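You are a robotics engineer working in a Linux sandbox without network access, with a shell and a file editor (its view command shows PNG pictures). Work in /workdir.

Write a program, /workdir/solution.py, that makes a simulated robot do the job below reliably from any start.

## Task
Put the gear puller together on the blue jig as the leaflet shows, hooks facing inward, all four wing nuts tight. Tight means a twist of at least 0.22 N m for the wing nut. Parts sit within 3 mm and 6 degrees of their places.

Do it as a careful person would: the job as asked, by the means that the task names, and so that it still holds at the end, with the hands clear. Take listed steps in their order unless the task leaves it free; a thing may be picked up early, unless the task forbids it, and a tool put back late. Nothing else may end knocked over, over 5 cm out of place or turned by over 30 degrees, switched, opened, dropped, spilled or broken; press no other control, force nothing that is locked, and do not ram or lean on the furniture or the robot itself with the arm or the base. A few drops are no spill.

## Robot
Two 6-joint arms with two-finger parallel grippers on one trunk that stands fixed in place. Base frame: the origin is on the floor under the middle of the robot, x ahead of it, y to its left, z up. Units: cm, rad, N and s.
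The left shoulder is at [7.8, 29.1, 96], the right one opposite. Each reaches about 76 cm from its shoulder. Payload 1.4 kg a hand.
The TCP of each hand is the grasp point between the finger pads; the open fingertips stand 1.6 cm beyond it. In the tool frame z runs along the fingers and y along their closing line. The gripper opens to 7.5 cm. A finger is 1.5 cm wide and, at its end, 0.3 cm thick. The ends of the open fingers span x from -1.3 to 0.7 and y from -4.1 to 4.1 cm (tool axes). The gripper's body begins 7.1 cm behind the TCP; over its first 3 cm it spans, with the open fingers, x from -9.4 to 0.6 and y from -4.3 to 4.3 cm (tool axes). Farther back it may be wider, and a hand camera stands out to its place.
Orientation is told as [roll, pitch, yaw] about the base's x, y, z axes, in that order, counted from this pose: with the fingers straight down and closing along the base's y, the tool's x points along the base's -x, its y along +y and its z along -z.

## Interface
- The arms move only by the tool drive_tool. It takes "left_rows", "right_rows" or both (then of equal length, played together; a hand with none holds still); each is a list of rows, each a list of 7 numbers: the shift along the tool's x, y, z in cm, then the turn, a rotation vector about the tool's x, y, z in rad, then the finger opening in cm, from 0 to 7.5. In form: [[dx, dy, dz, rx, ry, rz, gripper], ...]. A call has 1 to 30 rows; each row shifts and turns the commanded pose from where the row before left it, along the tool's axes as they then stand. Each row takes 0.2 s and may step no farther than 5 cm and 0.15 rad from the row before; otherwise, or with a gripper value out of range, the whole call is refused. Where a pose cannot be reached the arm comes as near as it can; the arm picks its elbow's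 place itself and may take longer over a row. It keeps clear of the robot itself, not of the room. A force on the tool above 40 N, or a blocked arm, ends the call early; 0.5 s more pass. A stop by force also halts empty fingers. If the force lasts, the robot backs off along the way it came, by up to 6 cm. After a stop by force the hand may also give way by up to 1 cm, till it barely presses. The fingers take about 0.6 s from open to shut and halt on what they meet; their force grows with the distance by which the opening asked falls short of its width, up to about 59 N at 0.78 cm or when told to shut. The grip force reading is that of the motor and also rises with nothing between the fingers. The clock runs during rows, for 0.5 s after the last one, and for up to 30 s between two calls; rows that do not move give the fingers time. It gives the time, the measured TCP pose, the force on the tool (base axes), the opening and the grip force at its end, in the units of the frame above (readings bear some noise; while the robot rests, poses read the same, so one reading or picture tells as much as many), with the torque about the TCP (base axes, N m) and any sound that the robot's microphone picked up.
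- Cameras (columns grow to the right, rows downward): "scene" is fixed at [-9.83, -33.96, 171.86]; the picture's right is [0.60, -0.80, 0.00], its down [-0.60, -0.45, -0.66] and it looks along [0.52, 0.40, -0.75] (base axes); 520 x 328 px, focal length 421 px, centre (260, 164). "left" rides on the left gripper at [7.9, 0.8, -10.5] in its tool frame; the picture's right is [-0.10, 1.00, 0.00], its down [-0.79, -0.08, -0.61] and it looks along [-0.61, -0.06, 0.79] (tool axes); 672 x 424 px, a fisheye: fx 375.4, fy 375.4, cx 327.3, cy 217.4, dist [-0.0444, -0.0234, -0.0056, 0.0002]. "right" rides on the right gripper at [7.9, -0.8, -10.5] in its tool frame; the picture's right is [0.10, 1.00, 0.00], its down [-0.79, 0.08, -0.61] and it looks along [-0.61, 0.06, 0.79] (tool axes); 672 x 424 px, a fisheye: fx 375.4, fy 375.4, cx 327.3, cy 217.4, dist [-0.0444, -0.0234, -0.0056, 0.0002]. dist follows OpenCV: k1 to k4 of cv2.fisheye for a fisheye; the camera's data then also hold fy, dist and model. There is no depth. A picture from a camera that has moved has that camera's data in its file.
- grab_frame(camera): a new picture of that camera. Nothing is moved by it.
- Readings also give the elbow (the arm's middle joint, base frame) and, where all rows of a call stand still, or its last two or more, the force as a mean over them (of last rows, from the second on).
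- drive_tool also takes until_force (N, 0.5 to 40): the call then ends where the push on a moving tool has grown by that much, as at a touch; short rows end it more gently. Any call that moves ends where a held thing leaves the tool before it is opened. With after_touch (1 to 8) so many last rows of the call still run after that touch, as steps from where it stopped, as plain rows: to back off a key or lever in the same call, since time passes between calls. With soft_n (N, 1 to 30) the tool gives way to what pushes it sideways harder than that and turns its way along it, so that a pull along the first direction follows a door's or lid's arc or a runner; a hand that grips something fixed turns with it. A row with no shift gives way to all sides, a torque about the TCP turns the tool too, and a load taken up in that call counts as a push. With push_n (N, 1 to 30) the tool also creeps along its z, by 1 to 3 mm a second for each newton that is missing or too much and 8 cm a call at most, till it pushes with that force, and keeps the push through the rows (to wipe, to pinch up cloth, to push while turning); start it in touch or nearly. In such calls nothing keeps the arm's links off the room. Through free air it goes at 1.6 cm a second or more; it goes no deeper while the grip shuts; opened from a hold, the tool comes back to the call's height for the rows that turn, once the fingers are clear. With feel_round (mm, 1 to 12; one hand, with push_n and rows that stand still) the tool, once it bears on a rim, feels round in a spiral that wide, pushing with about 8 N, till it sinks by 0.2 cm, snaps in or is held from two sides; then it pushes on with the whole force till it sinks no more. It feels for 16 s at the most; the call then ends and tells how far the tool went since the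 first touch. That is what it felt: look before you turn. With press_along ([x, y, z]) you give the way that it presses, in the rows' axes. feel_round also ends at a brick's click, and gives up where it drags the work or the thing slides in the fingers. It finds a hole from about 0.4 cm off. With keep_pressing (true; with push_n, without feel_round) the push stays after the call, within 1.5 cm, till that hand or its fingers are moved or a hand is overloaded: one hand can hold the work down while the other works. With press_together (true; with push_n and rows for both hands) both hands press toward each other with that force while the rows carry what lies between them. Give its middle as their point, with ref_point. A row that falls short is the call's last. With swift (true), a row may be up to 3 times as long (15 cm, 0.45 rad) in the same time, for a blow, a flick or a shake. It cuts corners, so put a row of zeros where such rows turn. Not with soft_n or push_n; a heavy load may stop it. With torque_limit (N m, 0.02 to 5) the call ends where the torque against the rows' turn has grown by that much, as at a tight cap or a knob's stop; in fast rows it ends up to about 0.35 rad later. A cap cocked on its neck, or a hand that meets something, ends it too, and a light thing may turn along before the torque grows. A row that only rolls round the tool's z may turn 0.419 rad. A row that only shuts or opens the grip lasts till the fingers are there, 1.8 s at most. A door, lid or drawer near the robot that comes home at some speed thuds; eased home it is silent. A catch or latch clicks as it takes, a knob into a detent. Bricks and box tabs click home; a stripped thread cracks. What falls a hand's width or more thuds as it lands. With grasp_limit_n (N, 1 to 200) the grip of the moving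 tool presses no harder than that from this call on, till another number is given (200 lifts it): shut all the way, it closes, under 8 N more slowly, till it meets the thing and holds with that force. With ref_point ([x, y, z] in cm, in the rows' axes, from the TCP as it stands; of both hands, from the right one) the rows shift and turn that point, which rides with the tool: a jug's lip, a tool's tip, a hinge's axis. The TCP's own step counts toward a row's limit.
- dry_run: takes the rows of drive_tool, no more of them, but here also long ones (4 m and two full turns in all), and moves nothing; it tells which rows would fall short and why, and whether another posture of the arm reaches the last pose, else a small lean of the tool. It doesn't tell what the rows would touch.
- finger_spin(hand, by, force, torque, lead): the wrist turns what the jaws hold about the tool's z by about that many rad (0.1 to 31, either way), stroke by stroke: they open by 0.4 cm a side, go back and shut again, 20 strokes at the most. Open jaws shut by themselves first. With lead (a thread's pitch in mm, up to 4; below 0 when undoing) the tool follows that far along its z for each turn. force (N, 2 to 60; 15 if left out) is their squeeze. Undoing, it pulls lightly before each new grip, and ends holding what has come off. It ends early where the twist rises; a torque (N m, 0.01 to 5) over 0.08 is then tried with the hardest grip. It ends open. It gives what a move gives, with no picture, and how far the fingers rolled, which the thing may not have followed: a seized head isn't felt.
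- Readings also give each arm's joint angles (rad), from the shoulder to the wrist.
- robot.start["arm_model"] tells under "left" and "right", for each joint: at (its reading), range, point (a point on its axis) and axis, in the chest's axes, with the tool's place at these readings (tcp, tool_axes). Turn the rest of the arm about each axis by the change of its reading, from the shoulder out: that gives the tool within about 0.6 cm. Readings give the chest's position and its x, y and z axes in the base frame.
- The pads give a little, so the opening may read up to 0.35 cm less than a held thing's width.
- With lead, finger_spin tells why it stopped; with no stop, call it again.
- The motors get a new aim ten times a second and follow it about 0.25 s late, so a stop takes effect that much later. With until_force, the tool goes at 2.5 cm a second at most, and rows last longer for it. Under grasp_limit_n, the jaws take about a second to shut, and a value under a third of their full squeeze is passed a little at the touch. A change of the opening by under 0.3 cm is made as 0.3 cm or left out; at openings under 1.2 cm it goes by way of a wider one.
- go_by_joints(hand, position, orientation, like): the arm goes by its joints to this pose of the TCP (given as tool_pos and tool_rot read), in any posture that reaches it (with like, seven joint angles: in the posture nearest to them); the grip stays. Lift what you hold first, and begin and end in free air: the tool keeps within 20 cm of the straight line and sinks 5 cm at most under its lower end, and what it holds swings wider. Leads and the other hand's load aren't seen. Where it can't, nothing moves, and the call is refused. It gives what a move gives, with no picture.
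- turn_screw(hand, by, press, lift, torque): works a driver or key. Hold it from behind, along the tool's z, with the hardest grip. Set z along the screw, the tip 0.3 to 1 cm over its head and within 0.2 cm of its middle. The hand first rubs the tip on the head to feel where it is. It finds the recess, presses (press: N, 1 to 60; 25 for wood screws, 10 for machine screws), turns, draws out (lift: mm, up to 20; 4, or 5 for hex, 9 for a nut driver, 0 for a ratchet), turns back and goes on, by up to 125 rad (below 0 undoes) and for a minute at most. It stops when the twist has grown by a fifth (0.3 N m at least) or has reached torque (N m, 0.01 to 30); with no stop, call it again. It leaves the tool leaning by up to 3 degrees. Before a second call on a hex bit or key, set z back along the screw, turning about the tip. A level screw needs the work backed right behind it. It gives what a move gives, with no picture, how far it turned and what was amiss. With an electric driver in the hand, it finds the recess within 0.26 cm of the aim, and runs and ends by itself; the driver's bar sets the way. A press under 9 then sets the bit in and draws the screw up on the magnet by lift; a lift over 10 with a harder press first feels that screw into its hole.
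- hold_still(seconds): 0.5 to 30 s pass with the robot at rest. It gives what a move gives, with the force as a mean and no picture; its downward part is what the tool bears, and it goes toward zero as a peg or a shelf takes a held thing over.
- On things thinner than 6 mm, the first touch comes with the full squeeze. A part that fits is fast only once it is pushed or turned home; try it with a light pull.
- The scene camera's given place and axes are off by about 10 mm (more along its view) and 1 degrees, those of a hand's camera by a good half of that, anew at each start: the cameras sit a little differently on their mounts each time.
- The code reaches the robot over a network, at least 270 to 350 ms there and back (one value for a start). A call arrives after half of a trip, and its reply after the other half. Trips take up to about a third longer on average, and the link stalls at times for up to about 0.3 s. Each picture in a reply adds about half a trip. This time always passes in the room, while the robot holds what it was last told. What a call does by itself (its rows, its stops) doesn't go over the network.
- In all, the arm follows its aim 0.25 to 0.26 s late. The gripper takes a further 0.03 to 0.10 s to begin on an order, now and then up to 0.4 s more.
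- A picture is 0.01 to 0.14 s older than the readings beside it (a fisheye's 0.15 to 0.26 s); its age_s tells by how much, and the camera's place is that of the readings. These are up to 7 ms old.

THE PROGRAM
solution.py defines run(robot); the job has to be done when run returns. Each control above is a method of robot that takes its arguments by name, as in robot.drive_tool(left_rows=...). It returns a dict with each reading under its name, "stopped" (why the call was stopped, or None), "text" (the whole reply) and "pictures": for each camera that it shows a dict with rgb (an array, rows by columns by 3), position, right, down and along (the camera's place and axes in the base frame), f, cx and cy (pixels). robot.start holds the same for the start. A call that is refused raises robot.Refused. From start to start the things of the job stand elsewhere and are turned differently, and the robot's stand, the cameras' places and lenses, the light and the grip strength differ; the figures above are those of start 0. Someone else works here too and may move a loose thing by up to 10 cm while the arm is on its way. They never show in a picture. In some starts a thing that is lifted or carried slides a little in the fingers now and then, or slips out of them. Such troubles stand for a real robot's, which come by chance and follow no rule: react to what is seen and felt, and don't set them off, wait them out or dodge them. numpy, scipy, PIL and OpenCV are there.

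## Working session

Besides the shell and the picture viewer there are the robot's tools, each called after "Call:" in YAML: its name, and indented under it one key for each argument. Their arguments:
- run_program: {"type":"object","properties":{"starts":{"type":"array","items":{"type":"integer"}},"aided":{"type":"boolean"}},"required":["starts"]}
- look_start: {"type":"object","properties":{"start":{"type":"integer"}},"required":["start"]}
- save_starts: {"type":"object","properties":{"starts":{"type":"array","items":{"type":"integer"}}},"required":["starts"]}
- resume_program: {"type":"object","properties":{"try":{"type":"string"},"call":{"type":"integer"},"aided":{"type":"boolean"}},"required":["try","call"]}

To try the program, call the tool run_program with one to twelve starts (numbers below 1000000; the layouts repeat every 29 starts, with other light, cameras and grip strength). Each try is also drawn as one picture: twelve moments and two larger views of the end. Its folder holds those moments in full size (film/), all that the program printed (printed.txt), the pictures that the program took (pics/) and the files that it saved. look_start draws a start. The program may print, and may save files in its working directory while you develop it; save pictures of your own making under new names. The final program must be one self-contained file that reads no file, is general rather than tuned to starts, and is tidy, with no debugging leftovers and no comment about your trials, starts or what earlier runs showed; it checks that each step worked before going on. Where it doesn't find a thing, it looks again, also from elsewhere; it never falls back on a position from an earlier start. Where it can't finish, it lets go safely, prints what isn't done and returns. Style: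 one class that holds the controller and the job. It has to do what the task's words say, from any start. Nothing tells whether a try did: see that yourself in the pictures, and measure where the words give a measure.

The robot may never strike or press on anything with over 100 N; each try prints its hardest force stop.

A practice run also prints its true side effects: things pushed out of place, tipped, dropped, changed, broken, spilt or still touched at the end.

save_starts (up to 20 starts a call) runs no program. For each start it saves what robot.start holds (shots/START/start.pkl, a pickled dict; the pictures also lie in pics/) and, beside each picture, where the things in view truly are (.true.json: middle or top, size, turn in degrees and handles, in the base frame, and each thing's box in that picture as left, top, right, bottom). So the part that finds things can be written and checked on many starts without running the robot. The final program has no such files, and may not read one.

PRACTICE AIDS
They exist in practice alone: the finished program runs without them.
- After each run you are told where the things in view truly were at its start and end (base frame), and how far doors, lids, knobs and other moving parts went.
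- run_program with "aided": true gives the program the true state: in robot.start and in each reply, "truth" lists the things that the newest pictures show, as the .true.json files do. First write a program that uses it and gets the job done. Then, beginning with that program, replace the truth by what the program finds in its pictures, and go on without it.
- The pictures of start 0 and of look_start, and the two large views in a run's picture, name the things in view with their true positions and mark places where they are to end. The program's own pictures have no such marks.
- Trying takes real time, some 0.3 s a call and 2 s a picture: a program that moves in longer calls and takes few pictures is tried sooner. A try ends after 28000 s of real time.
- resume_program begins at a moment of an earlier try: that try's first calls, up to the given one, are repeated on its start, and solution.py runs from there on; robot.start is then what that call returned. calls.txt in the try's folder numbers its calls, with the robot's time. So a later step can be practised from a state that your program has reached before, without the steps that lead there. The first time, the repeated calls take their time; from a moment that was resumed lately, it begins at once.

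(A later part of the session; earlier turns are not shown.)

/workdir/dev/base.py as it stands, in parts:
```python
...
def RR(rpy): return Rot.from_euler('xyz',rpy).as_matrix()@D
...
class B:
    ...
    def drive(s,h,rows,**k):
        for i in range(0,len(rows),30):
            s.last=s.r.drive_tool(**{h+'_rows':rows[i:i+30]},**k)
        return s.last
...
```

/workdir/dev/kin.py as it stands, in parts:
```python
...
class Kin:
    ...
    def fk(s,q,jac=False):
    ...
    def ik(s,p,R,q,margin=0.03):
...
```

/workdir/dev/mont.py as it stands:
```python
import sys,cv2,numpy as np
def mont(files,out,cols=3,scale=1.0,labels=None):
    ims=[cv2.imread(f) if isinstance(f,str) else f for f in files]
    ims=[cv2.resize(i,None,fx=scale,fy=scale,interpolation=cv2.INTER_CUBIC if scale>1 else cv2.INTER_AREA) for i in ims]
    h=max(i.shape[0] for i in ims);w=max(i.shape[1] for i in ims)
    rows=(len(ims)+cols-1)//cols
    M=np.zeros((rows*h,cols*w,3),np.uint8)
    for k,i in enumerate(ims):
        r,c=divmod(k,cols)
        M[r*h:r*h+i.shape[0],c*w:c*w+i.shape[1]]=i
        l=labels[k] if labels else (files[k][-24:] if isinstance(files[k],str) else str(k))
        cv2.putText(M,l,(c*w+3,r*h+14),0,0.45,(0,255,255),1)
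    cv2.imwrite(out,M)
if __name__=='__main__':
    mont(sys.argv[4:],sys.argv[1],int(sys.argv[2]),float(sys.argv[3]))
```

View /workdir/tmp/a.png

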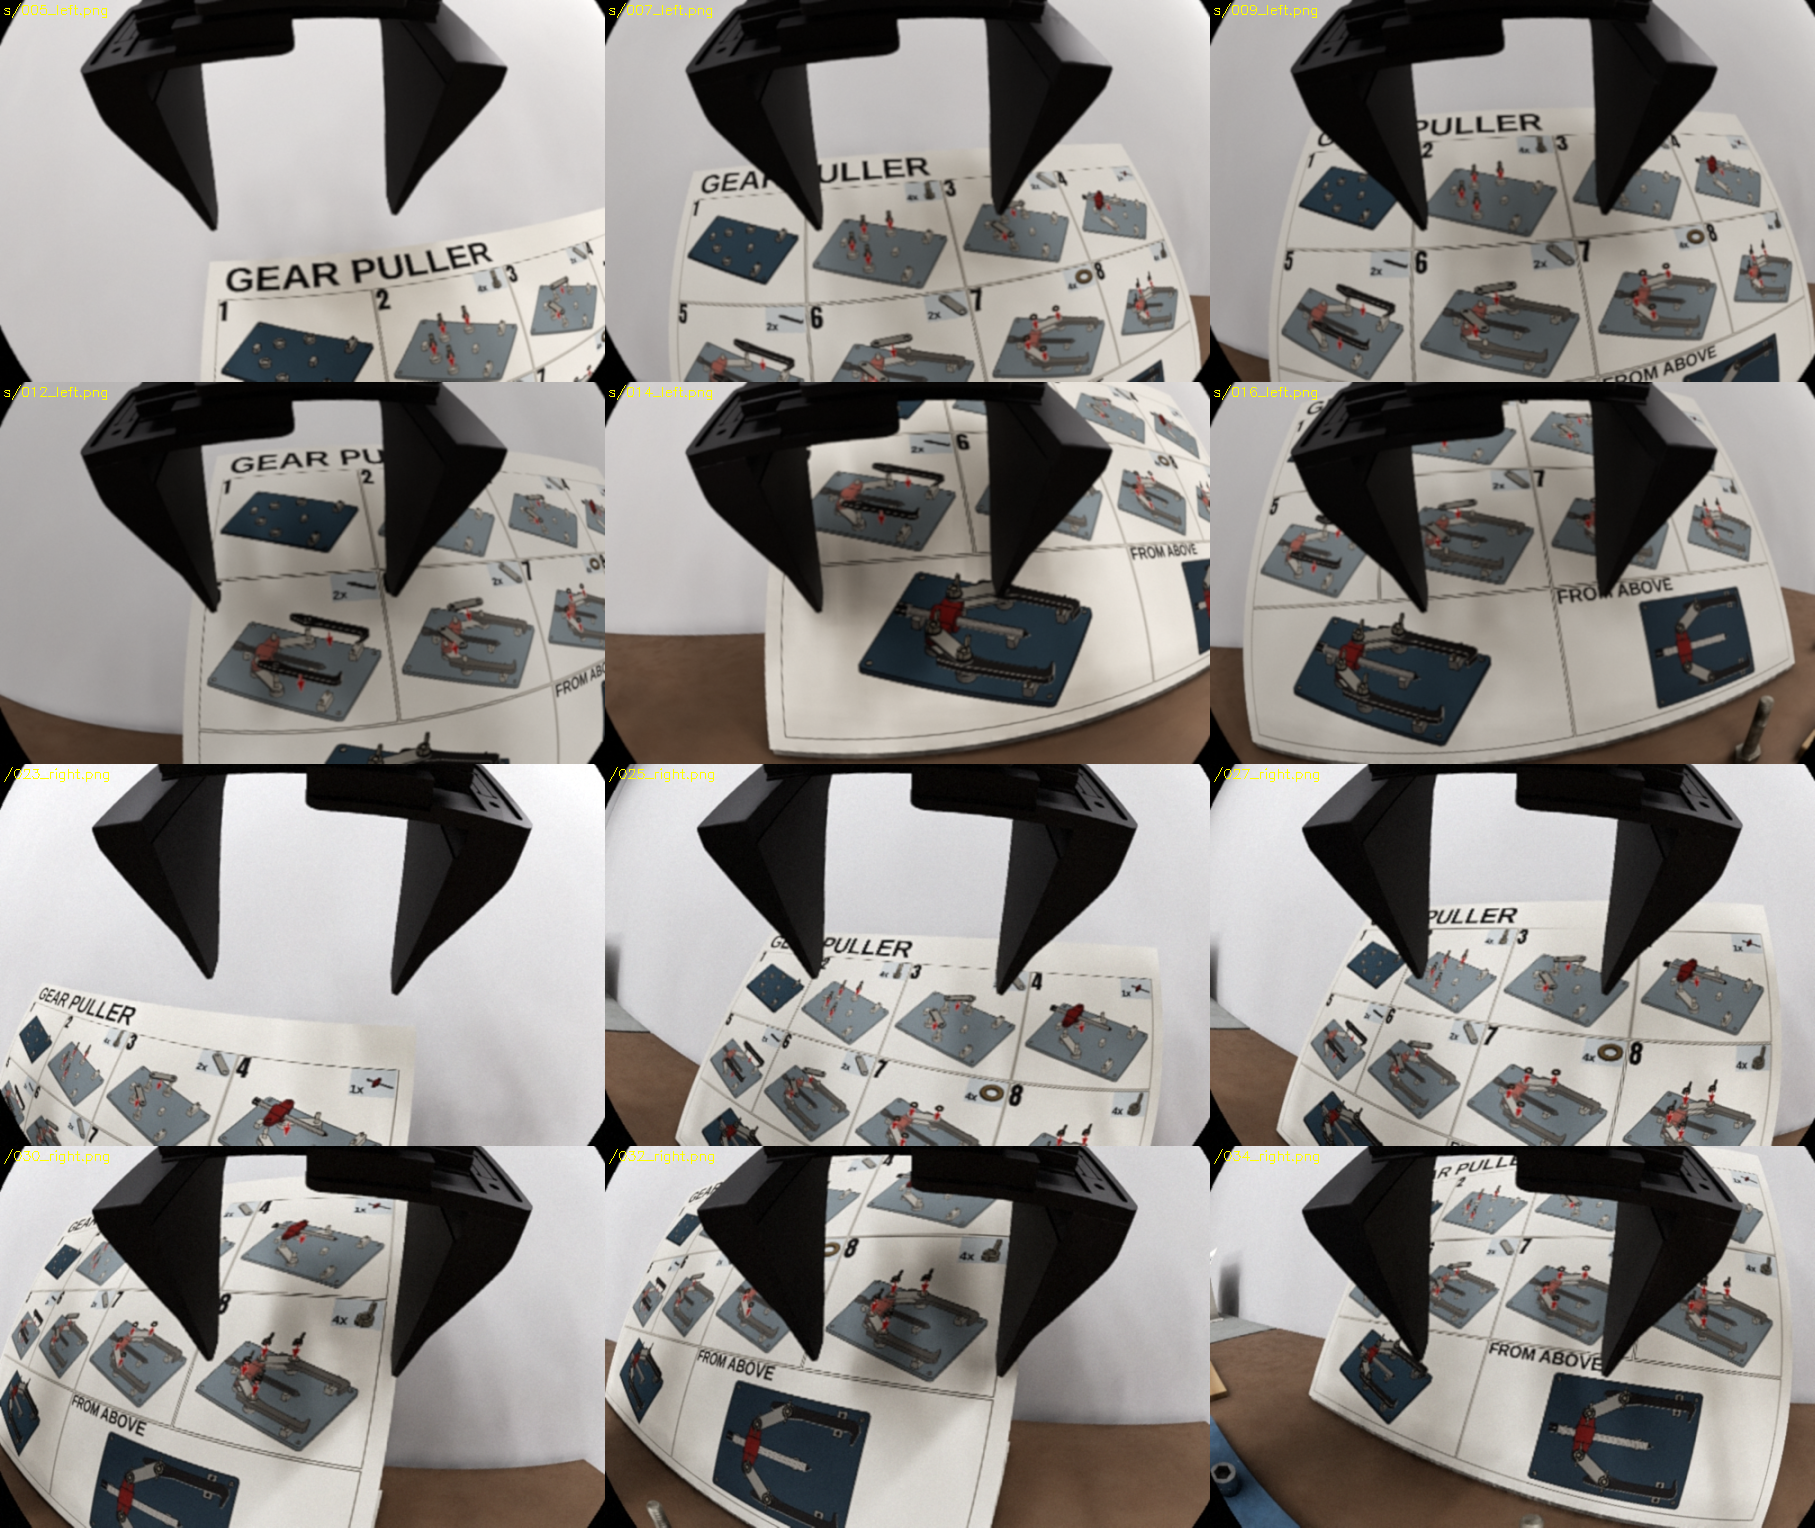

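```bash
cd /workdir; python3 -c "
import cv2,sys,glob
sys.path.insert(0,'dev')
from mont import mont
P='runs/005_start0/pics/'
def cr(f,x,y,w=220,h=170):
    return cv2.rotate(cv2.imread(P+f),cv2.ROTATE_180)[y:y+h,x:x+w]
ims=[cr('034_right.png',350,245),cr('016_left.png',90,240),cr('014_left.png',300,200),cr('030_right.png',250,40)]
mont(ims,'tmp/a.png',2,3.5)
"
```

```text
(no output)
```

View /workdir/tmp/a.png

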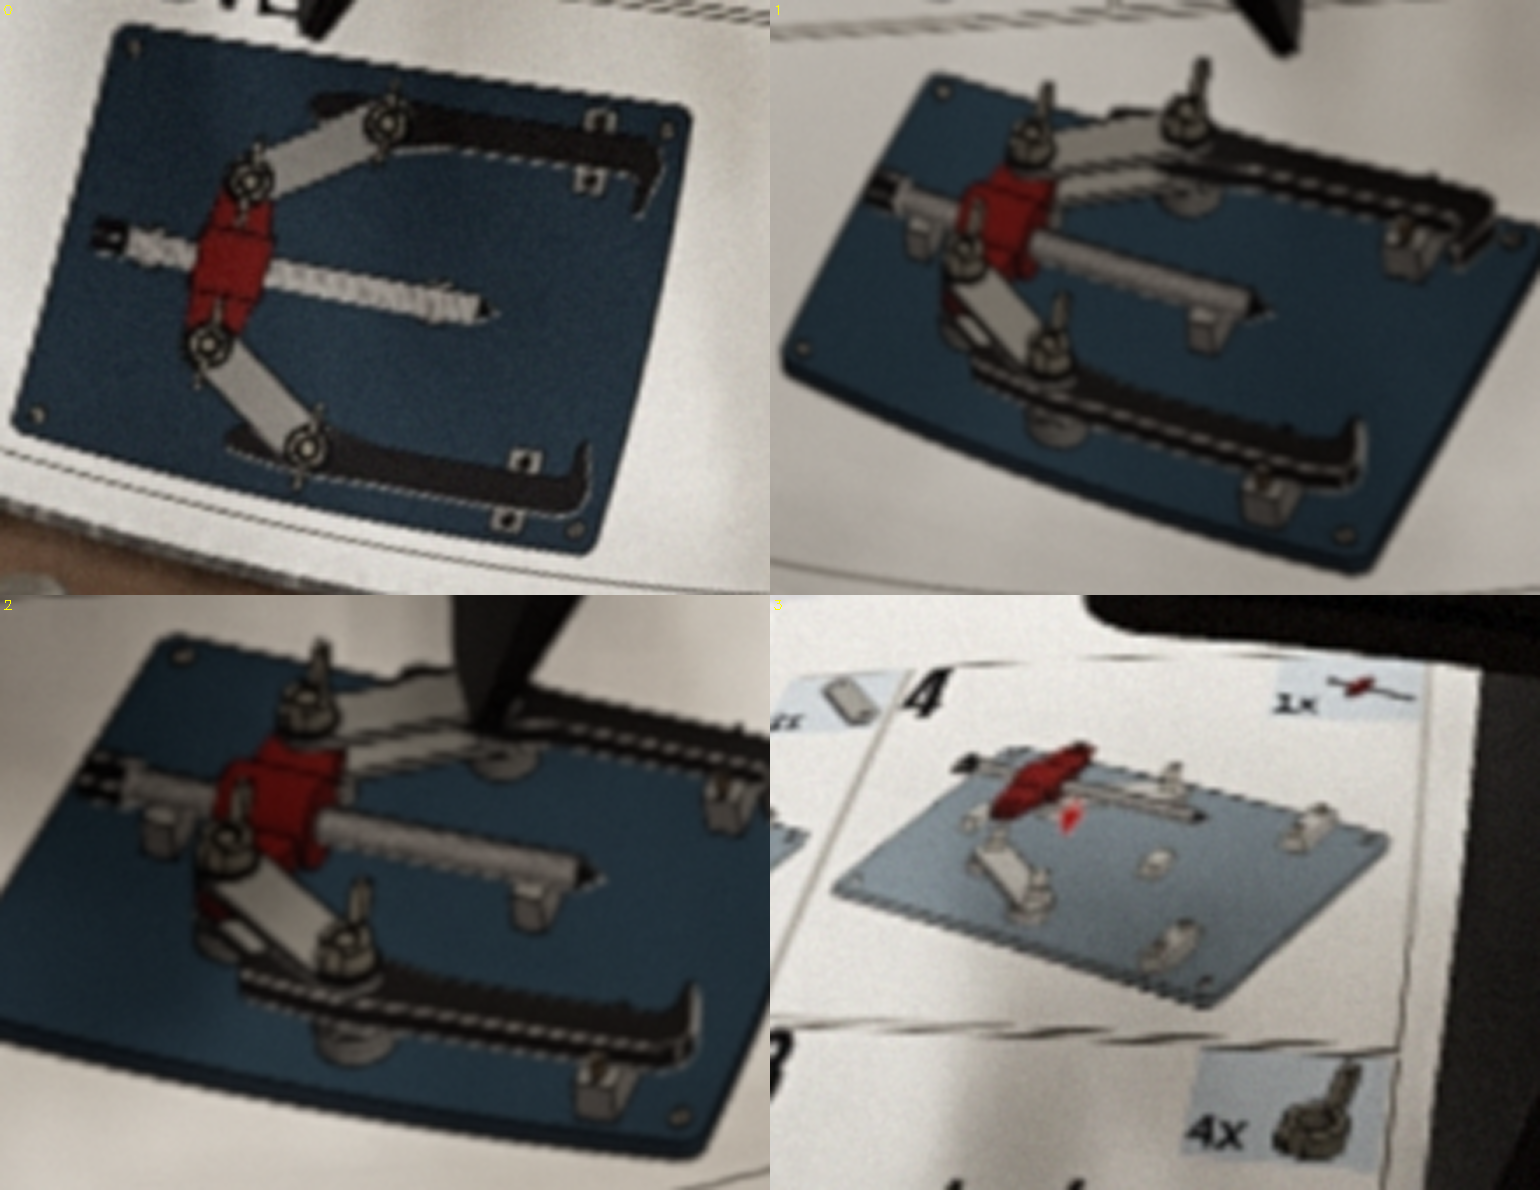

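```bash
cd /workdir; cat dev/base.py dev/kin.py > solution.py; cat >> solution.py <<'E'
def run(robot):
    b=B(robot); h='left'
    K=Kin(robot.start['arm_model'][h],np.array([0,0,96.]))
    t0=time.time()
    print(robot.dry_run(left_rows=[[1,0,0,0,0,0,7.5]])['text'])
    print(robot.dry_run(left_rows=[[-100,0,0,0,0,0,7.5]])['text'])
    p=np.array([44,16,86.]);R=RR([0,-0.2,0])
    r=robot.go_by_joints(hand=h,position=p.tolist(),orientation=[0,-0.2,0]); print(r['text'][:700])
    L=[]
    idx=[0,1,3,4,5,6]
    qc,ok=K.ik(p,R,K.at,0)
    def rec(r,tag):
        L.append(dict(tag=tag,p=p.copy(),R=R.copy(),qc=qc.copy(),q=np.array(r[h+'_joint angles'])[idx],pm=np.array(r[h+'_tool_pos']),Rm=RR(r[h+'_tool_rot']),F=r[h+'_ft_force'],M=r[h+'_moment'],t=r['time_s'],wall=time.time()-t0))
    rec(r,'goto')
    def toq(q2,tag,n=1):
        nonlocal p,R,qc
        p2,R2=K.fk(q2)
        rows=b.rows(p,R,p2,R2,7.5)
        r=b.drive(h,rows+[[0,0,0,0,0,0,7.5]]*n); p,R,qc=p2,R2,q2.copy(); rec(r,tag)
    q0=qc.copy()
    toq(q0,'still')
    rec(robot.hold_still(seconds=3),'hold')
    for amp,n in ((0.005,12),(0.02,4)):
      for sg in (1,-1,-1,1):
        for i in range(n): toq(qc+sg*amp,f'step{amp*sg}')
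    rng=np.random.default_rng(0)
    for i in range(40):
        while True:
            pp=np.array([rng.uniform(25,58),rng.uniform(5,45),rng.uniform(86,92)]);Rr=RR([0,-rng.uniform(0,0.6),rng.uniform(-0.8,0.8)])
            q2,ok=K.ik(pp,Rr,q0,0.15)
            if ok: break
        toq(q2,'rand')
    pickle.dump(L,open('L.pkl','wb'))
    print(time.time()-t0)
E
```

```text
(no output)
```

Call:
run_program:
  starts: [0,1]

```text
start 0: the program ran to its end; ended at 194 s after 109 calls; force stops 0; side effects: none; picture: runs/006_start0/film.png
truly, at the start (base frame, cm): puller yoke middle [57.0, 56.4, 76.6], turned -27.0 degrees; puller jaw middle [37.2, 49.9, 75.5], turned 175.0 degrees; puller jaw middle [25.2, 32.3, 74.6], turned 3.0 degrees; link bolt middle [32.0, 11.3, 76.0], turned 89.0 degrees; puller link middle [53.4, -8.3, 75.9], turned 0.0 degrees; brass washer middle [37.8, -8.3, 75.8], turned -90.0 degrees; link bolt middle [46.2, -2.3, 76.0], turned 155.0 degrees; puller link middle [53.4, -14.1, 75.9], turned 0.0 degrees; brass washer middle [37.8, -14.1, 75.8], turned -90.0 degrees; link bolt middle [66.5, -22.9, 76.0], turned 145.0 degrees; puller link middle [53.4, -19.9, 75.9], turned 0.0 degrees; brass washer middle [37.8, -19.9, 75.8], turned -90.0 degrees; link bolt middle [62.7, -2.7, 76.0], turned -11.0 degrees; puller link middle [53.4, -25.7, 75.9], turned 0.0 degrees; brass washer middle [37.8, -25.7, 75.8], turned -90.0 degrees; wing nut middle [33.5, 27.0, 75.1], turned 146.0 degrees
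truly, at the end (base frame, cm): puller yoke middle [57.0, 56.4, 76.6], turned -27.0 degrees; puller jaw middle [37.2, 49.9, 75.5], turned 175.0 degrees; puller jaw middle [25.2, 32.3, 74.6], turned 3.0 degrees; link bolt middle [32.0, 11.3, 76.0], turned 89.0 degrees; puller link middle [53.4, -8.3, 75.9], turned 0.0 degrees; brass washer middle [37.8, -8.3, 75.8], turned -90.0 degrees; link bolt middle [46.2, -2.3, 76.0], turned 155.0 degrees; puller link middle [53.4, -14.1, 75.9], turned 0.0 degrees; brass washer middle [37.8, -14.1, 75.8], turned -90.0 degrees; link bolt middle [66.5, -22.9, 76.0], turned 145.0 degrees; puller link middle [53.4, -19.9, 75.9], turned 0.0 degrees; brass washer middle [37.8, -19.9, 75.8], turned -90.0 degrees; link bolt middle [62.7, -2.7, 76.0], turned -11.0 degrees; puller link middle [53.4, -25.7, 75.9], turned 0.0 degrees; brass washer middle [37.8, -25.7, 75.8], turned -90.0 degrees; wing nut middle [33.5, 27.0, 75.1], turned 146.0 degrees
every row is in reach
left hand would fall short: row 1 (row 1: joint 4 at its end (1 is at the shoulder); short by 91.1 cm and 0.0 rad; no clear posture reaches the last pose from here)
time_s: 2.1
left_tool_pos: [42.55, 16.07, 86.06]
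left_tool_rot: [-0.002, -0.142, 0.019]
left_ft_force: [-2.0, 0.2, -0.5]
left_moment: [-0.02, 0.09, 0.03]
left_opening: 7.49
left_finger_force: 0.1
left_joint angles: [0.346, 0.56, 0.0, 1.569, 0.88, 1.62, 0.361]
left_elbow: [21.11, 24.62, 118.39]
right_tool_pos: [28.42, -42.04, 96.44]
right_tool_rot: [0.007, 0.03, -0.014]
right_ft_force: [-0.3, -0.2, 1.4]
right_moment: [-0.01, 0.02, -0.01]
right_opening: 7.49
right_finger_force: 0.1
right_joint angles: [-0.421, 0.113, 0.0, 1.772, 1.286, 1.576, -0.407]
right_elbow: [10.6, -32.0, 122.19]
chest position: [0.01, 0.0, 96.0]
chest axes: [[1.0, 0.0, 0.0], [0.0, 1.0, 0.0], [0.0, 0.0, 1.0]]
118.25627541542053

start 1: the program ran to its end; ended at 189 s after 109 calls; force stops 0; side effects: none; picture: runs/006_start1/film.png
truly, at the start (base frame, cm): puller yoke middle [53.3, 19.6, 75.8], turned 3.0 degrees; puller jaw middle [33.1, 37.1, 75.5], turned 180.0 degrees; puller jaw middle [49.1, 37.2, 75.5], turned -116.0 degrees; link bolt middle [46.4, -6.8, 77.0], turned 171.0 degrees; puller link middle [53.4, -18.3, 75.9], turned 0.0 degrees; brass washer middle [37.8, -18.3, 75.8], turned -90.0 degrees; link bolt middle [52.1, -45.7, 76.0], turned -8.0 degrees; puller link middle [53.4, -24.1, 75.9], turned 0.0 degrees; brass washer middle [37.8, -24.1, 75.8], turned -90.0 degrees; link bolt middle [36.6, 12.8, 77.0], turned 129.0 degrees; puller link middle [53.4, -29.9, 75.9], turned 0.0 degrees; brass washer middle [37.8, -29.9, 75.8], turned -90.0 degrees; link bolt middle [26.5, -22.8, 76.0], turned 65.0 degrees; puller link middle [53.4, -35.7, 75.9], turned 0.0 degrees; brass washer middle [37.8, -35.7, 75.8], turned -90.0 degrees; wing nut middle [24.1, -36.9, 75.1], turned 7.0 degrees
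truly, at the end (base frame, cm): puller yoke middle [53.3, 19.6, 75.8], turned 3.0 degrees; puller jaw middle [33.1, 37.1, 75.5], turned 180.0 degrees; puller jaw middle [49.1, 37.2, 75.5], turned -116.0 degrees; link bolt middle [46.4, -6.8, 77.0], turned 171.0 degrees; puller link middle [53.4, -18.3, 75.9], turned 0.0 degrees; brass washer middle [37.8, -18.3, 75.8], turned -90.0 degrees; link bolt middle [52.1, -45.7, 76.0], turned -8.0 degrees; puller link middle [53.4, -24.1, 75.9], turned 0.0 degrees; brass washer middle [37.8, -24.1, 75.8], turned -90.0 degrees; link bolt middle [36.6, 12.8, 77.0], turned 129.0 degrees; puller link middle [53.4, -29.9, 75.9], turned 0.0 degrees; brass washer middle [37.8, -29.9, 75.8], turned -90.0 degrees; link bolt middle [26.5, -22.8, 76.0], turned 65.0 degrees; puller link middle [53.4, -35.7, 75.9], turned 0.0 degrees; brass washer middle [37.8, -35.7, 75.8], turned -90.0 degrees; wing nut middle [24.1, -36.9, 75.1], turned 7.0 degrees
every row is in reach
left hand would fall short: row 1 (row 1: joint 4 at its end (1 is at the shoulder); short by 86.1 cm and 0.0 rad; no clear posture reaches the last pose from here)
time_s: 1.9
left_tool_pos: [42.17, 16.67, 85.67]
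left_tool_rot: [0.0, -0.134, 0.047]
left_ft_force: [-4.0, 1.9, 0.0]
left_moment: [-0.05, 0.08, 0.01]
left_opening: 7.49
left_finger_force: 0.0
left_joint angles: [0.333, 0.552, 0.0, 1.599, 0.867, 1.62, 0.377]
left_elbow: [21.0, 24.78, 118.49]
right_tool_pos: [33.82, -29.73, 96.59]
right_tool_rot: [0.0, -0.017, 0.026]
right_ft_force: [-0.2, -0.1, -0.2]
right_moment: [-0.05, -0.01, 0.02]
right_opening: 7.49
right_finger_force: 0.0
right_joint angles: [0.012, 0.176, 0.0, 1.686, 1.262, 1.571, -0.014]
right_elbow: [12.6, -29.89, 121.99]
chest position: [-0.01, -0.0, 96.0]
chest axes: [[1.0, 0.0, 0.0001], [0.0, 1.0, 0.0], [-0.0001, 0.0, 1.0]]
117.80038118362427
```

```bash
cd /workdir; ls runs
```

```text
003_start0
004_start0
005_start0
006_start0
006_start1
```

```bash
cd /workdir; python3 -c "
import sys;sys.path.insert(0,'dev')
from kin import *;from base import *
for st in (0,1):
  L=pickle.load(open(f'runs/006_start{st}/L.pkl','rb'))
  d=pickle.load(open(f'shots/{st}/start.pkl','rb'))
  K=Kin(d['arm_model']['left'],np.array([0,0,96.]))
  qp=L[0]['q']
  for i,l in enumerate(L):
    p,R=K.fk(l['q'])
    if (st==0 and (i<32 or 50<i<62 or 66<i<90)) or (st==1 and (i<4 or 67<i<80)): print(i,l['tag'][:9],((l['qc']-l['q'])*1000).round().astype(int),((l['q']-qp)*1000).round().astype(int),(p-l['pm']).round(2),l['F'])
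    qp=l['q']
"
```

```text
0 goto [ -1   3  -4 -56  18 -23] [0 0 0 0 0 0] [-0.03 -0.01  0.  ] [-2.0, 0.2, -0.5]
1 still [ -1   3  -4 -21  13 -15] [  0   0   0 -35   5  -8] [-0.04  0.   -0.03] [-0.3, 0.3, 0.2]
2 hold [ -1   3  -4 -21  13 -15] [0 0 0 0 0 0] [-0.06  0.   -0.03] [-0.6, -0.7, -0.3]
3 step0.005 [  3   8   1 -16  15 -11] [1 0 0 0 3 1] [-0.04  0.04 -0.02] [-1.7, -0.4, 1.0]
4 step0.005 [  6  13   6 -11  18  -6] [2 0 0 0 2 0] [-0.05 -0.02 -0.  ] [-1.3, 0.2, 0.8]
5 step0.005 [ 7 18 11 -6 11 -1] [ 4  0  0  0 12  0] [-0.05  0.    0.03] [0.7, 0.2, 1.8]
6 step0.005 [11 23  4 -1 16  4] [ 1  0 12  0  0  0] [-0.03  0.02  0.02] [1.6, -0.2, 2.0]
7 step0.005 [12 26  7  4 17  9] [4 2 2 0 4 0] [-0.02 -0.01 -0.01] [-0.6, 0.4, 1.0]
8 step0.005 [ 8 31  3  9 13 14] [9 0 9 0 9 0] [-0.01 -0.   -0.02] [0.3, 0.6, 1.4]
9 step0.005 [12 29  5 14 18 17] [1 7 3 0 0 2] [ 0.03 -0.   -0.  ] [0.1, 0.5, 2.4]
10 step0.005 [ 6 29  6 19 15 15] [11  5  4  0  8  7] [-0.03 -0.04 -0.01] [0.5, 0.1, 2.0]
11 step0.005 [ 6 29  4 21 13 15] [5 5 7 3 7 5] [-0.05  0.06 -0.01] [-0.3, 1.4, 1.5]
12 step0.005 [ 6 27  8 21 12 16] [5 7 1 5 6 4] [0.02 0.02 0.04] [-0.8, 0.1, 1.1]
13 step0.005 [ 7 26  9 20 14 18] [4 6 4 6 3 3] [0.05 0.01 0.  ] [0.8, -0.1, 1.8]
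14 step0.005 [ 9 24  7 18 17 21] [3 7 7 7 2 2] [ 0.02  0.02 -0.02] [-0.9, 0.6, 1.1]
15 step-0.00 [ 4 19  2 12 12 16] [0 0 0 1 0 0] [ 0.02  0.   -0.01] [-0.9, 0.7, 0.3]
16 step-0.00 [ 1 14 -3  8  7 11] [-2  0  0 -1  0  0] [ 0.04  0.06 -0.02] [-0.2, 0.9, 1.2]
17 step-0.00 [-3  9 -6  2  2  6] [-1  0 -2  1  0  0] [ 0.01 -0.03  0.01] [-2.9, 2.0, 0.8]
18 step-0.00 [ -6   4 -11  -2  -1   1] [-2  0  0 -1 -2  0] [ 0.01 -0.02 -0.  ] [-1.6, 0.3, -0.8]
19 step-0.00 [ -9  -1 -16  -7  -6  -4] [-2  0  0  0  0  0] [-0.    0.01 -0.01] [-3.6, 0.9, -0.8]
20 step-0.00 [ -7  -6 -21 -12  -9  -7] [-7  0  0  0 -2 -2] [-0.03  0.   -0.04] [-2.3, 0.2, -0.9]
21 step-0.00 [-10 -11 -19 -17 -14 -12] [-2  0 -7  0  0  0] [-0.03  0.01 -0.03] [-1.7, 0.1, -1.1]
22 step-0.00 [ -7 -16 -12 -22 -16 -16] [ -8   0 -12   0  -3  -1] [-0.02  0.05 -0.01] [-1.3, -0.2, -1.2]
23 step-0.00 [ -8 -19 -17 -13 -16 -19] [ -4  -2   0 -14  -5  -2] [-0.    0.04  0.01] [-1.1, -0.4, -1.6]
24 step-0.00 [ -5 -24 -20 -12 -15 -19] [-8  0 -2 -6 -6 -5] [ 0.02 -0.02  0.03] [-0.6, -0.3, -1.7]
25 step-0.00 [-10 -29 -20 -16 -20 -17] [ 0  0 -5 -1  0 -7] [ 0.01 -0.03  0.  ] [-0.8, 0.3, -1.5]
26 step-0.00 [ -8 -34 -23 -19 -13 -20] [ -7   0  -2  -2 -12  -2] [ 0.02  0.   -0.03] [-0.7, -0.3, -1.6]
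27 step-0.00 [ -7 -32 -27 -17 -13 -13] [ -6  -7  -1  -7  -5 -12] [-0.02  0.   -0.01] [-0.4, -0.6, -1.8]
28 step-0.00 [ -9 -33 -23 -19 -14 -16] [-3 -4 -9 -3 -4 -2] [-0.05 -0.02  0.03] [-0.3, -0.2, -2.5]
29 step-0.00 [ -9 -31 -26 -18 -16 -17] [-5 -7 -2 -6 -3 -4] [ 0.   -0.    0.03] [-0.5, -0.2, -2.4]
30 step-0.00 [ -7 -36 -15 -23 -17 -21] [ -7   0 -16   0  -4  -1] [-0.01 -0.01  0.01] [-0.4, -0.1, -2.0]
31 step-0.00 [ -6 -36 -17 -25 -15 -15] [ -6  -5  -3  -3  -7 -11] [-0.04  0.01 -0.  ] [-0.9, -0.6, -2.7]
51 step0.02 [ 5 23  9 22 14 16] [21 22 30 12 19 16] [ 0.02 -0.02  0.02] [0.0, 0.7, 0.9]
52 step0.02 [ 3 11 25  7 16 10] [22 32  4 35 18 26] [-0.04  0.02 -0.02] [0.2, 0.1, 1.8]
53 step0.02 [ 4 26 11 20 14 16] [19  5 34  7 22 14] [ 0.03 -0.02  0.01] [1.5, 0.0, 1.6]
54 step0.02 [10 18 15 16 15 22] [14 28 16 24 19 14] [ 0.02 -0.03 -0.02] [0.0, -0.5, 1.8]
55 step-0.02 [-3 -2 -7 -1 -4  4] [-7  0  2 -3 -1 -2] [ 0.01  0.02 -0.01] [-1.8, -0.3, 0.0]
56 step-0.02 [ -4 -20 -25 -12 -17 -15] [-19  -2  -2  -9  -7  -1] [ 0.01 -0.03  0.02] [-1.0, 0.6, -2.1]
57 step-0.02 [ -5 -35 -22 -16 -12 -19] [-19  -5 -23 -16 -25 -16] [ 0.04 -0.01 -0.  ] [0.2, -0.2, -2.4]
58 step-0.02 [ -2 -30 -22 -17 -11 -13] [-23 -25 -20 -19 -21 -26] [-0.04  0.02 -0.03] [-0.2, 0.4, -2.5]
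59 step-0.02 [ -7 -28 -22 -18 -19 -14] [-15 -22 -20 -19 -12 -19] [ 0.08 -0.    0.06] [0.1, 0.2, -1.3]
60 step-0.02 [ -6 -27 -34  -8 -15 -14] [-21 -21  -8 -30 -24 -20] [ 0.01 -0.02 -0.05] [0.5, -0.3, -1.2]
61 step-0.02 [ -5 -29 -24 -20 -14 -15] [-21 -18 -30  -8 -21 -19] [-0.04  0.04 -0.  ] [0.5, -0.1, -1.7]
67 rand [ -7  31 -29  20 -19  19] [ -65  208 -312  318  -31  428] [0.02 0.03 0.04] [-7.6, 2.0, -1.9]
68 rand [  8  18  -5 -19  17 -10] [-256   51 -265    2  171  -44] [-0.02  0.04 -0.03] [-7.2, 0.2, -1.8]
69 rand [  0 -22   0  20 -16 -14] [ -367  -742  1152  -328  -262 -1157] [-0.03  0.02  0.  ] [3.0, -0.3, 0.7]
70 rand [  3  25 -26  16  20  23] [1197  -94   47  -13  377 1430] [-0.01 -0.01  0.01] [-1.1, 2.2, -0.7]
71 rand [ -1  17 -22   5 -11 -14] [-1307   141  -201  -124  -386 -1166] [0.01 0.01 0.02] [-3.9, -2.3, -1.1]
72 rand [  1  22 -26 -16  14  14] [ 695  323 -209 -109  177  427] [-0.06  0.   -0.04] [-4.8, 1.7, -0.1]
73 rand [ -8 -18  11  22 -14 -19] [ -53 -608  551 -119 -114 -265] [-0.01  0.01 -0.03] [1.9, -1.4, 1.6]
74 rand [  9  29 -41  35  13  19] [ 110  648 -750  452   25  133] [ 0.01  0.07 -0.01] [-5.3, 1.7, -1.4]
75 rand [  9 -20  17  19 -14 -18] [   9 -456  528    9  -54 -491] [ 0.01 -0.01  0.04] [2.4, -0.6, -0.1]
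76 rand [  1  17 -19 -23  13  17] [ 185  268 -125 -318   85  522] [-0.04 -0.03 -0.04] [-3.0, 2.4, 0.5]
77 rand [ -2  15  -3  21 -14 -22] [ -94  378 -803  497  -82 -351] [0.03 0.06 0.04] [-5.5, 0.7, -1.6]
78 rand [  2 -14  12 -16 -15 -13] [-737 -354  752 -680 -129  -66] [-0.01  0.03 -0.01] [3.2, 0.9, 1.3]
79 rand [  5 -14   7  34  14  15] [ 329 -372  281   24  115  201] [ 0.05 -0.03  0.04] [3.4, -0.3, 0.2]
80 rand [  4  22 -31  35  12  17] [ 120  485 -499  112   28   36] [0.02 0.03 0.03] [-4.1, 1.2, -0.9]
81 rand [ -3  27 -26  32  13  17] [-206  351 -710  757   28  287] [0.01 0.03 0.02] [-7.8, -1.3, -2.4]
82 rand [ -5 -14  19 -25  17  15] [-124   -7  298 -626  237  219] [0.01 0.01 0.05] [4.3, 0.7, 0.7]
83 rand [ -3  36 -30  25  17   9] [ 653  190 -623  504  166  395] [ 0.02 -0.04  0.05] [-8.2, 4.2, -2.7]
84 rand [  0 -32  21 -15 -17 -24] [  -2 -780 1335 -719 -361 -792] [-0.03  0.03  0.02] [4.3, -1.4, -0.1]
85 rand [ -5  17 -18  20 -16  15] [-283  360 -604  731  -19  427] [0.02 0.01 0.03] [-5.7, 1.4, -1.9]
86 rand [-11  12   7  -9 -20 -35] [ -563  -185   480  -501  -458 -1529] [-0.02 -0.05 -0.03] [-0.1, 0.0, 0.8]
87 rand [  1 -34 -11  21  16  21] [ 659 -265  159   42  367  876] [-0.    0.02 -0.06] [-0.8, 0.1, -2.0]
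88 rand [-11  10 -28  30  11 -30] [-539  134   -7  112    7 -460] [-0.05  0.01  0.02] [-3.1, -2.1, -0.9]
89 rand [  6   9  -5 -23  -8  17] [ 354   98 -290  -42  -26  338] [0.03 0.04 0.02] [-2.7, 0.3, 0.1]
0 goto [ 12  11 -33 -43  18 -39] [0 0 0 0 0 0] [-0.01 -0.02 -0.01] [-4.0, 1.9, 0.0]
1 still [ 10  11 -21 -22  17 -11] [  2   0 -12 -21   1 -28] [-0. -0. -0.] [-3.3, 1.4, -0.6]
2 hold [  8  10 -19 -22  17 -11] [ 2  1 -2  0  0  0] [-0.03 -0.05 -0.02] [-3.2, 1.6, -0.4]
3 step0.005 [ 10  15 -14 -17  20  -8] [3 0 0 0 2 2] [-0.05 -0.04 -0.01] [-2.5, 1.9, -0.2]
68 rand [ -4  24 -15   9  20 -12] [-244   39 -246  -23  165  -45] [-0.01 -0.02  0.04] [-7.7, 0.5, -1.3]
69 rand [ -7 -27  15 -13 -21 -19] [ -372  -730  1128  -267  -254 -1154] [-0.  0.  0.] [3.9, 1.0, -0.3]
70 rand [  6  15 -23  30  23  20] [1187  -89   59  -60  370 1428] [0.02 0.02 0.03] [-1.2, 2.6, -0.4]
71 rand [ -6  19 -24  20 -21 -11] [-1300   129  -196  -125  -375 -1173] [ 0.01 -0.01 -0.  ] [-3.0, -2.2, -0.7]
72 rand [  1  24 -26 -12  19  10] [ 691  323 -211  -98  163  435] [0.05 0.01 0.01] [-3.9, 1.4, 0.3]
73 rand [-10 -15  19 -21 -22 -16] [ -51 -609  543  -73 -102 -272] [-0.01  0.03  0.01] [1.8, -1.2, 0.0]
74 rand [  9  24 -25  35  22  11] [ 108  656 -759  410    9  143] [0.04 0.02 0.02] [-6.5, 2.1, -1.1]
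75 rand [  5 -19  15  -9 -21 -21] [  13 -462  546   37  -38 -496] [-0.03 -0.02 -0.01] [3.1, 1.3, 1.2]
76 rand [  9  16 -19 -28  22  17] [ 172  270 -127 -341   69  520] [-0.    0.01  0.03] [-3.9, 3.0, -0.1]
77 rand [-10  29 -27  36 -23 -19] [ -78  363 -779  477  -64 -354] [ 0.01 -0.02  0.01] [-5.9, 2.6, -1.3]
78 rand [ -3 -28  10 -23 -18  -9] [-740 -326  730 -658 -135  -67] [ 0.04 -0.06  0.03] [4.6, 1.4, 0.8]
79 rand [  2 -21  17  27  15   8] [ 328 -379  269   24  110  212] [-0.01  0.01 -0.01] [3.7, 1.2, -0.1]
```

```bash
cd /workdir
cat > dev/base.py <<'E'
import numpy as np, cv2, pickle, time
from scipy.spatial.transform import Rotation as Rot
np.set_printoptions(precision=2,suppress=True,linewidth=200)
D=np.diag([-1.,1,-1])
IDX=[0,1,3,4,5,6]
def RR(rpy): return Rot.from_euler('xyz',rpy).as_matrix()@D
def RPY(R): return Rot.from_matrix(R@D).as_euler('xyz')
SH={'left':np.array([6,30.]),'right':np.array([6,-30.])}
class B:
    def __init__(s,robot):
        s.r=robot; s.last=robot.start; s.op={'left':7.5,'right':7.5}; s.log=[]; s.qc={}
        s.K={h:Kin(robot.start['arm_model'][h],np.array([0,0,96.])) for h in SH} if 'arm_model' in robot.start else None
    def pose(s,h): return np.array(s.last[h+'_tool_pos']),RR(s.last[h+'_tool_rot'])
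    def q(s,h): return np.array(s.last[h+'_joint angles'])[IDX]
    def sync(s,h,q=None):
        q=s.q(h) if q is None else q
        p,R=s.K[h].fk(q)
        s.last=s.r.go_by_joints(hand=h,position=p.tolist(),orientation=RPY(R).tolist(),like=np.insert(q,2,0).tolist()); s.qc[h]=q.copy()
    def path(s,h,qs,ops=None,**k):
        p,R=s.K[h].fk(s.qc[h]); rows=[]
        for i,q in enumerate(qs):
            p2,R2=s.K[h].fk(q)
            rows.append([*map(float,R.T@(p2-p)),*map(float,Rot.from_matrix(R.T@R2).as_rotvec()),float(s.op[h] if ops is None else ops[i])]); p,R=p2,R2
        for i in range(0,len(rows),30):
            s.last=s.r.drive_tool(**{h+'_rows':rows[i:i+30]},**k)
            bad=[t for t in s.last if 'reach' in t]
            if bad or s.last['stopped']: print('!!',s.last['stopped'],[s.last[t] for t in bad])
        s.qc[h]=np.array(qs[-1]); s.op[h]=rows[-1][6]
        s.log.append(dict(kind='move',h=h,qc=s.qc[h].copy(),q=s.q(h),t=s.last['time_s'],F=s.last[h+'_ft_force'],M=s.last[h+'_moment'],op=s.last[h+'_opening']))
        return s.last
    def interp(s,h,q0,q1,step=4.5,astep=0.14):
        n=1
        while True:
            qs=[q0+(q1-q0)*i/n for i in range(n+1)]; F=[s.K[h].fk(q) for q in qs]
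            m=max(max(np.linalg.norm(a[0]-b[0])/step,np.linalg.norm(Rot.from_matrix(a[1].T@b[1]).as_rotvec())/astep) for a,b in zip(F,F[1:]))
            if m<=1: return qs[1:]
            n=max(n+1,int(n*m))
    def toq(s,h,q,still=1,**k):
        return s.path(h,s.interp(h,s.qc[h],q)+[q]*still,**k)
    def ik(s,h,p,R,m=0.08):
        d=p[:2]-SH[h]; a=np.arctan2(d[1],d[0])*(-1 if h=='left' else 1)
        return s.K[h].ik(np.array(p,float),R,np.array([a,0.6,1.4,0.8,1.57,0]),m)
    def grab(s,c):
        r=s.r.grab_frame(camera=c); pic=dict(r['pictures'][c])
        e=dict(kind='pic',h=c,pic=pic,truth=r.get('truth'),t=s.last['time_s'])
        if c!='scene': e.update(q=s.q(c),qc=s.qc[c].copy(),p=s.pose(c)[0],R=s.pose(c)[1],op=s.last[c+'_opening'])
        s.log.append(e); return pic
    def save(s): pickle.dump(s.log,open('log.pkl','wb'))
E
cat dev/base.py dev/kin.py > solution.py; cat >> solution.py <<'E'
def run(robot):
    b=B(robot)
    T=robot.start['truth']
    link=max([t['centre'] for t in T if t['name']=='puller link'],key=lambda c:c[1])
    jig=np.array([link[0]-8.4,link[1]+21.8,75.])
    rng=np.random.default_rng(1)
    b.sync('left');b.sync('right')
    def park(h): b.toq(h,np.array([-0.5,0.1,1.7,1.3,1.57,0]))
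    for h,o in (('left','right'),('right','left')):
        park(o); n=0
        for it in range(3000):
            rad=np.arctan2(*(jig[:2]-SH[h])[::-1])
            R=RR([rng.uniform(-0.15,0.15),rng.uniform(-0.6,0.4),rad+rng.uniform(-1.3,1.3)])
            v=R@np.array([-0.4,0,0.92]); dist=rng.uniform(18,30)
            cam=jig+np.r_[rng.uniform(-6,6,2),0]-v*dist; p=cam-R@np.array([7.9,0,-10.5])
            if p[2]<84 or cam[2]<86: continue
            q,ok=b.ik(h,p,R,0.12)
            if not ok: continue
            if min(b.K[h].fk(x)[0][2] for x in b.interp(h,b.qc[h],q))<83.5: continue
            b.toq(h,q,2); b.grab(h); n+=1
            if n==28: break
    b.save()
E
```

```text
(no output)
```

Call:
run_program:
  starts: [0,5,12,22]
  aided: true

```text
start 0: the program ran to its end; ended at 194 s after 116 calls; force stops 0; side effects: none; picture: runs/007_start0/film.png
truly, at the start (base frame, cm): puller yoke middle [57.0, 56.4, 76.6], turned -27.0 degrees; puller jaw middle [37.2, 49.9, 75.5], turned 175.0 degrees; puller jaw middle [25.2, 32.3, 74.6], turned 3.0 degrees; link bolt middle [32.0, 11.3, 76.0], turned 89.0 degrees; puller link middle [53.4, -8.3, 75.9], turned 0.0 degrees; brass washer middle [37.8, -8.3, 75.8], turned -90.0 degrees; link bolt middle [46.2, -2.3, 76.0], turned 155.0 degrees; puller link middle [53.4, -14.1, 75.9], turned 0.0 degrees; brass washer middle [37.8, -14.1, 75.8], turned -90.0 degrees; link bolt middle [66.5, -22.9, 76.0], turned 145.0 degrees; puller link middle [53.4, -19.9, 75.9], turned 0.0 degrees; brass washer middle [37.8, -19.9, 75.8], turned -90.0 degrees; link bolt middle [62.7, -2.7, 76.0], turned -11.0 degrees; puller link middle [53.4, -25.7, 75.9], turned 0.0 degrees; brass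 washer middle [37.8, -25.7, 75.8], turned -90.0 degrees; wing nut middle [33.5, 27.0, 75.1], turned 146.0 degrees
truly, at the end (base frame, cm): puller yoke middle [57.0, 56.4, 76.6], turned -27.0 degrees; puller jaw middle [37.2, 49.9, 75.5], turned 175.0 degrees; puller jaw middle [25.2, 32.3, 74.6], turned 3.0 degrees; link bolt middle [32.0, 11.3, 76.0], turned 89.0 degrees; puller link middle [53.4, -8.3, 75.9], turned 0.0 degrees; brass washer middle [37.8, -8.3, 75.8], turned -90.0 degrees; link bolt middle [46.2, -2.3, 76.0], turned 155.0 degrees; puller link middle [53.4, -14.1, 75.9], turned 0.0 degrees; brass washer middle [37.8, -14.1, 75.8], turned -90.0 degrees; link bolt middle [66.5, -22.9, 76.0], turned 145.0 degrees; puller link middle [53.4, -19.9, 75.9], turned 0.0 degrees; brass washer middle [37.8, -19.9, 75.8], turned -90.0 degrees; link bolt middle [62.7, -2.7, 76.0], turned -11.0 degrees; puller link middle [53.4, -25.7, 75.9], turned 0.0 degrees; brass washer middle [37.8, -25.7, 75.8], turned -90.0 degrees; wing nut middle [33.5, 27.0, 75.1], turned 146.0 degrees

start 5: the program ran to its end; ended at 190 s after 116 calls; force stops 0; side effects: none; picture: runs/007_start5/film.png
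truly, at the start (base frame, cm): puller yoke middle [48.4, 24.0, 76.6], turned 147.0 degrees; puller jaw middle [33.2, 27.9, 75.5], turned -177.0 degrees; puller jaw middle [31.5, 3.0, 74.6], turned -11.0 degrees; link bolt middle [26.2, -28.1, 76.0], turned 17.0 degrees; puller link middle [53.4, -28.3, 75.9], turned 0.0 degrees; brass washer middle [37.8, -28.3, 75.8], turned -90.0 degrees; link bolt middle [36.6, -54.3, 76.0], turned -154.0 degrees; puller link middle [53.4, -34.1, 75.9], turned 0.0 degrees; brass washer middle [37.8, -34.1, 75.8], turned -90.0 degrees; link bolt middle [26.2, -47.8, 76.0], turned -40.0 degrees; puller link middle [53.4, -39.9, 75.9], turned 0.0 degrees; brass washer middle [37.8, -39.9, 75.8], turned -90.0 degrees; link bolt middle [51.2, -21.8, 76.0], turned 14.0 degrees; puller link middle [53.4, -45.7, 75.9], turned 0.0 degrees; brass washer middle [37.8, -45.7, 75.8], turned -90.0 degrees; wing nut middle [58.6, -20.6, 75.1], turned -35.0 degrees
truly, at the end (base frame, cm): puller yoke middle [48.4, 24.0, 76.6], turned 147.0 degrees; puller jaw middle [33.2, 27.9, 75.5], turned -177.0 degrees; puller jaw middle [31.5, 3.0, 74.6], turned -11.0 degrees; link bolt middle [26.2, -28.1, 76.0], turned 17.0 degrees; puller link middle [53.4, -28.3, 75.9], turned 0.0 degrees; brass washer middle [37.8, -28.3, 75.8], turned -90.0 degrees; link bolt middle [36.6, -54.3, 76.0], turned -154.0 degrees; puller link middle [53.4, -34.1, 75.9], turned 0.0 degrees; brass washer middle [37.8, -34.1, 75.8], turned -90.0 degrees; link bolt middle [26.2, -47.8, 76.0], turned -40.0 degrees; puller link middle [53.4, -39.9, 75.9], turned 0.0 degrees; brass washer middle [37.8, -39.9, 75.8], turned -90.0 degrees; link bolt middle [51.2, -21.8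, 76.0], turned 14.0 degrees; puller link middle [53.4, -45.7, 75.9], turned 0.0 degrees; brass washer middle [37.8, -45.7, 75.8], turned -90.0 degrees; wing nut middle [58.6, -20.6, 75.1], turned -35.0 degrees

start 12: the program ran to its end; ended at 194 s after 116 calls; force stops 0; side effects: none; picture: runs/007_start12/film.png
truly, at the start (base frame, cm): puller yoke middle [50.2, 48.7, 76.3], turned 156.0 degrees; puller jaw middle [28.0, 61.4, 75.5], turned -179.0 degrees; puller jaw middle [41.8, 70.9, 75.5], turned 111.0 degrees; link bolt middle [25.3, 9.5, 76.9], turned 78.0 degrees; puller link middle [48.4, 6.7, 75.9], turned 0.0 degrees; brass washer middle [32.8, 6.7, 75.8], turned -90.0 degrees; link bolt middle [27.7, 19.7, 76.0], turned 57.0 degrees; puller link middle [48.4, 0.9, 75.9], turned 0.0 degrees; brass washer middle [32.8, 0.9, 75.8], turned -90.0 degrees; link bolt middle [23.4, 32.7, 76.0], turned 76.0 degrees; puller link middle [48.4, -4.9, 75.9], turned 0.0 degrees; brass washer middle [32.8, -4.9, 75.8], turned -90.0 degrees; link bolt middle [57.3, -15.7, 76.0], turned 109.0 degrees; puller link middle [48.4, -10.7, 75.9], turned 0.0 degrees; brass washer middle [32.8, -10.7, 75.8], turned -90.0 degrees; wing nut middle [25.6, 27.6, 75.1], turned -142.0 degrees
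truly, at the end (base frame, cm): puller yoke middle [50.2, 48.7, 76.3], turned 156.0 degrees; puller jaw middle [28.0, 61.4, 75.5], turned -179.0 degrees; puller jaw middle [41.8, 70.9, 75.5], turned 111.0 degrees; link bolt middle [25.3, 9.5, 76.9], turned 78.0 degrees; puller link middle [48.4, 6.7, 75.9], turned 0.0 degrees; brass washer middle [32.8, 6.7, 75.8], turned -90.0 degrees; link bolt middle [27.7, 19.7, 76.0], turned 57.0 degrees; puller link middle [48.4, 0.9, 75.9], turned 0.0 degrees; brass washer middle [32.8, 0.9, 75.8], turned -90.0 degrees; link bolt middle [23.4, 32.7, 76.0], turned 76.0 degrees; puller link middle [48.4, -4.9, 75.9], turned 0.0 degrees; brass washer middle [32.8, -4.9, 75.8], turned -90.0 degrees; link bolt middle [57.3, -15.7, 76.0], turned 109.0 degrees; puller link middle [48.4, -10.7, 75.9], turned 0.0 degrees; brass washer middle [32.8, -10.7, 75.8], turned -90.0 degrees; wing nut middle [25.6, 27.6, 75.1], turned -142.0 degrees

start 22: the program ran to its end; ended at 197 s after 116 calls; force stops 0; side effects: none; picture: runs/007_start22/film.png
truly, at the start (base frame, cm): puller yoke middle [54.0, 40.2, 76.6], turned 84.0 degrees; puller jaw middle [28.5, 31.0, 75.5], turned 177.0 degrees; puller jaw middle [51.4, 6.0, 75.6], turned 75.0 degrees; link bolt middle [54.3, -2.1, 76.0], turned 137.0 degrees; puller link middle [48.4, -28.3, 75.9], turned 0.0 degrees; brass washer middle [32.8, -28.3, 75.8], turned -90.0 degrees; link bolt middle [45.3, -22.7, 76.0], turned -176.0 degrees; puller link middle [48.4, -34.1, 75.9], turned 0.0 degrees; brass washer middle [32.8, -34.1, 75.8], turned -90.0 degrees; link bolt middle [25.3, -21.8, 76.0], turned 66.0 degrees; puller link middle [48.4, -39.9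, 75.9], turned 0.0 degrees; brass washer middle [32.8, -39.9, 75.8], turned -90.0 degrees; link bolt middle [29.2, -51.9, 76.0], turned 13.0 degrees; puller link middle [48.4, -45.7, 75.9], turned 0.0 degrees; brass washer middle [32.8, -45.7, 75.8], turned -90.0 degrees; wing nut middle [22.2, -44.9, 75.1], turned 51.0 degrees
truly, at the end (base frame, cm): puller yoke middle [54.0, 40.2, 76.6], turned 84.0 degrees; puller jaw middle [28.5, 31.0, 75.5], turned 177.0 degrees; puller jaw middle [51.4, 6.0, 75.6], turned 75.0 degrees; link bolt middle [54.3, -2.1, 76.0], turned 137.0 degrees; puller link middle [48.4, -28.3, 75.9], turned 0.0 degrees; brass washer middle [32.8, -28.3, 75.8], turned -90.0 degrees; link bolt middle [45.3, -22.7, 76.0], turned -176.0 degrees; puller link middle [48.4, -34.1, 75.9], turned 0.0 degrees; brass washer middle [32.8, -34.1, 75.8], turned -90.0 degrees; link bolt middle [25.3, -21.8, 76.0], turned 66.0 degrees; puller link middle [48.4, -39.9, 75.9], turned 0.0 degrees; brass washer middle [32.8, -39.9, 75.8], turned -90.0 degrees; link bolt middle [29.2, -51.9, 76.0], turned 13.0 degrees; puller link middle [48.4, -45.7, 75.9], turned 0.0 degrees; brass washer middle [32.8, -45.7, 75.8], turned -90.0 degrees; wing nut middle [22.2, -44.9, 75.1], turned 51.0 degrees
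```

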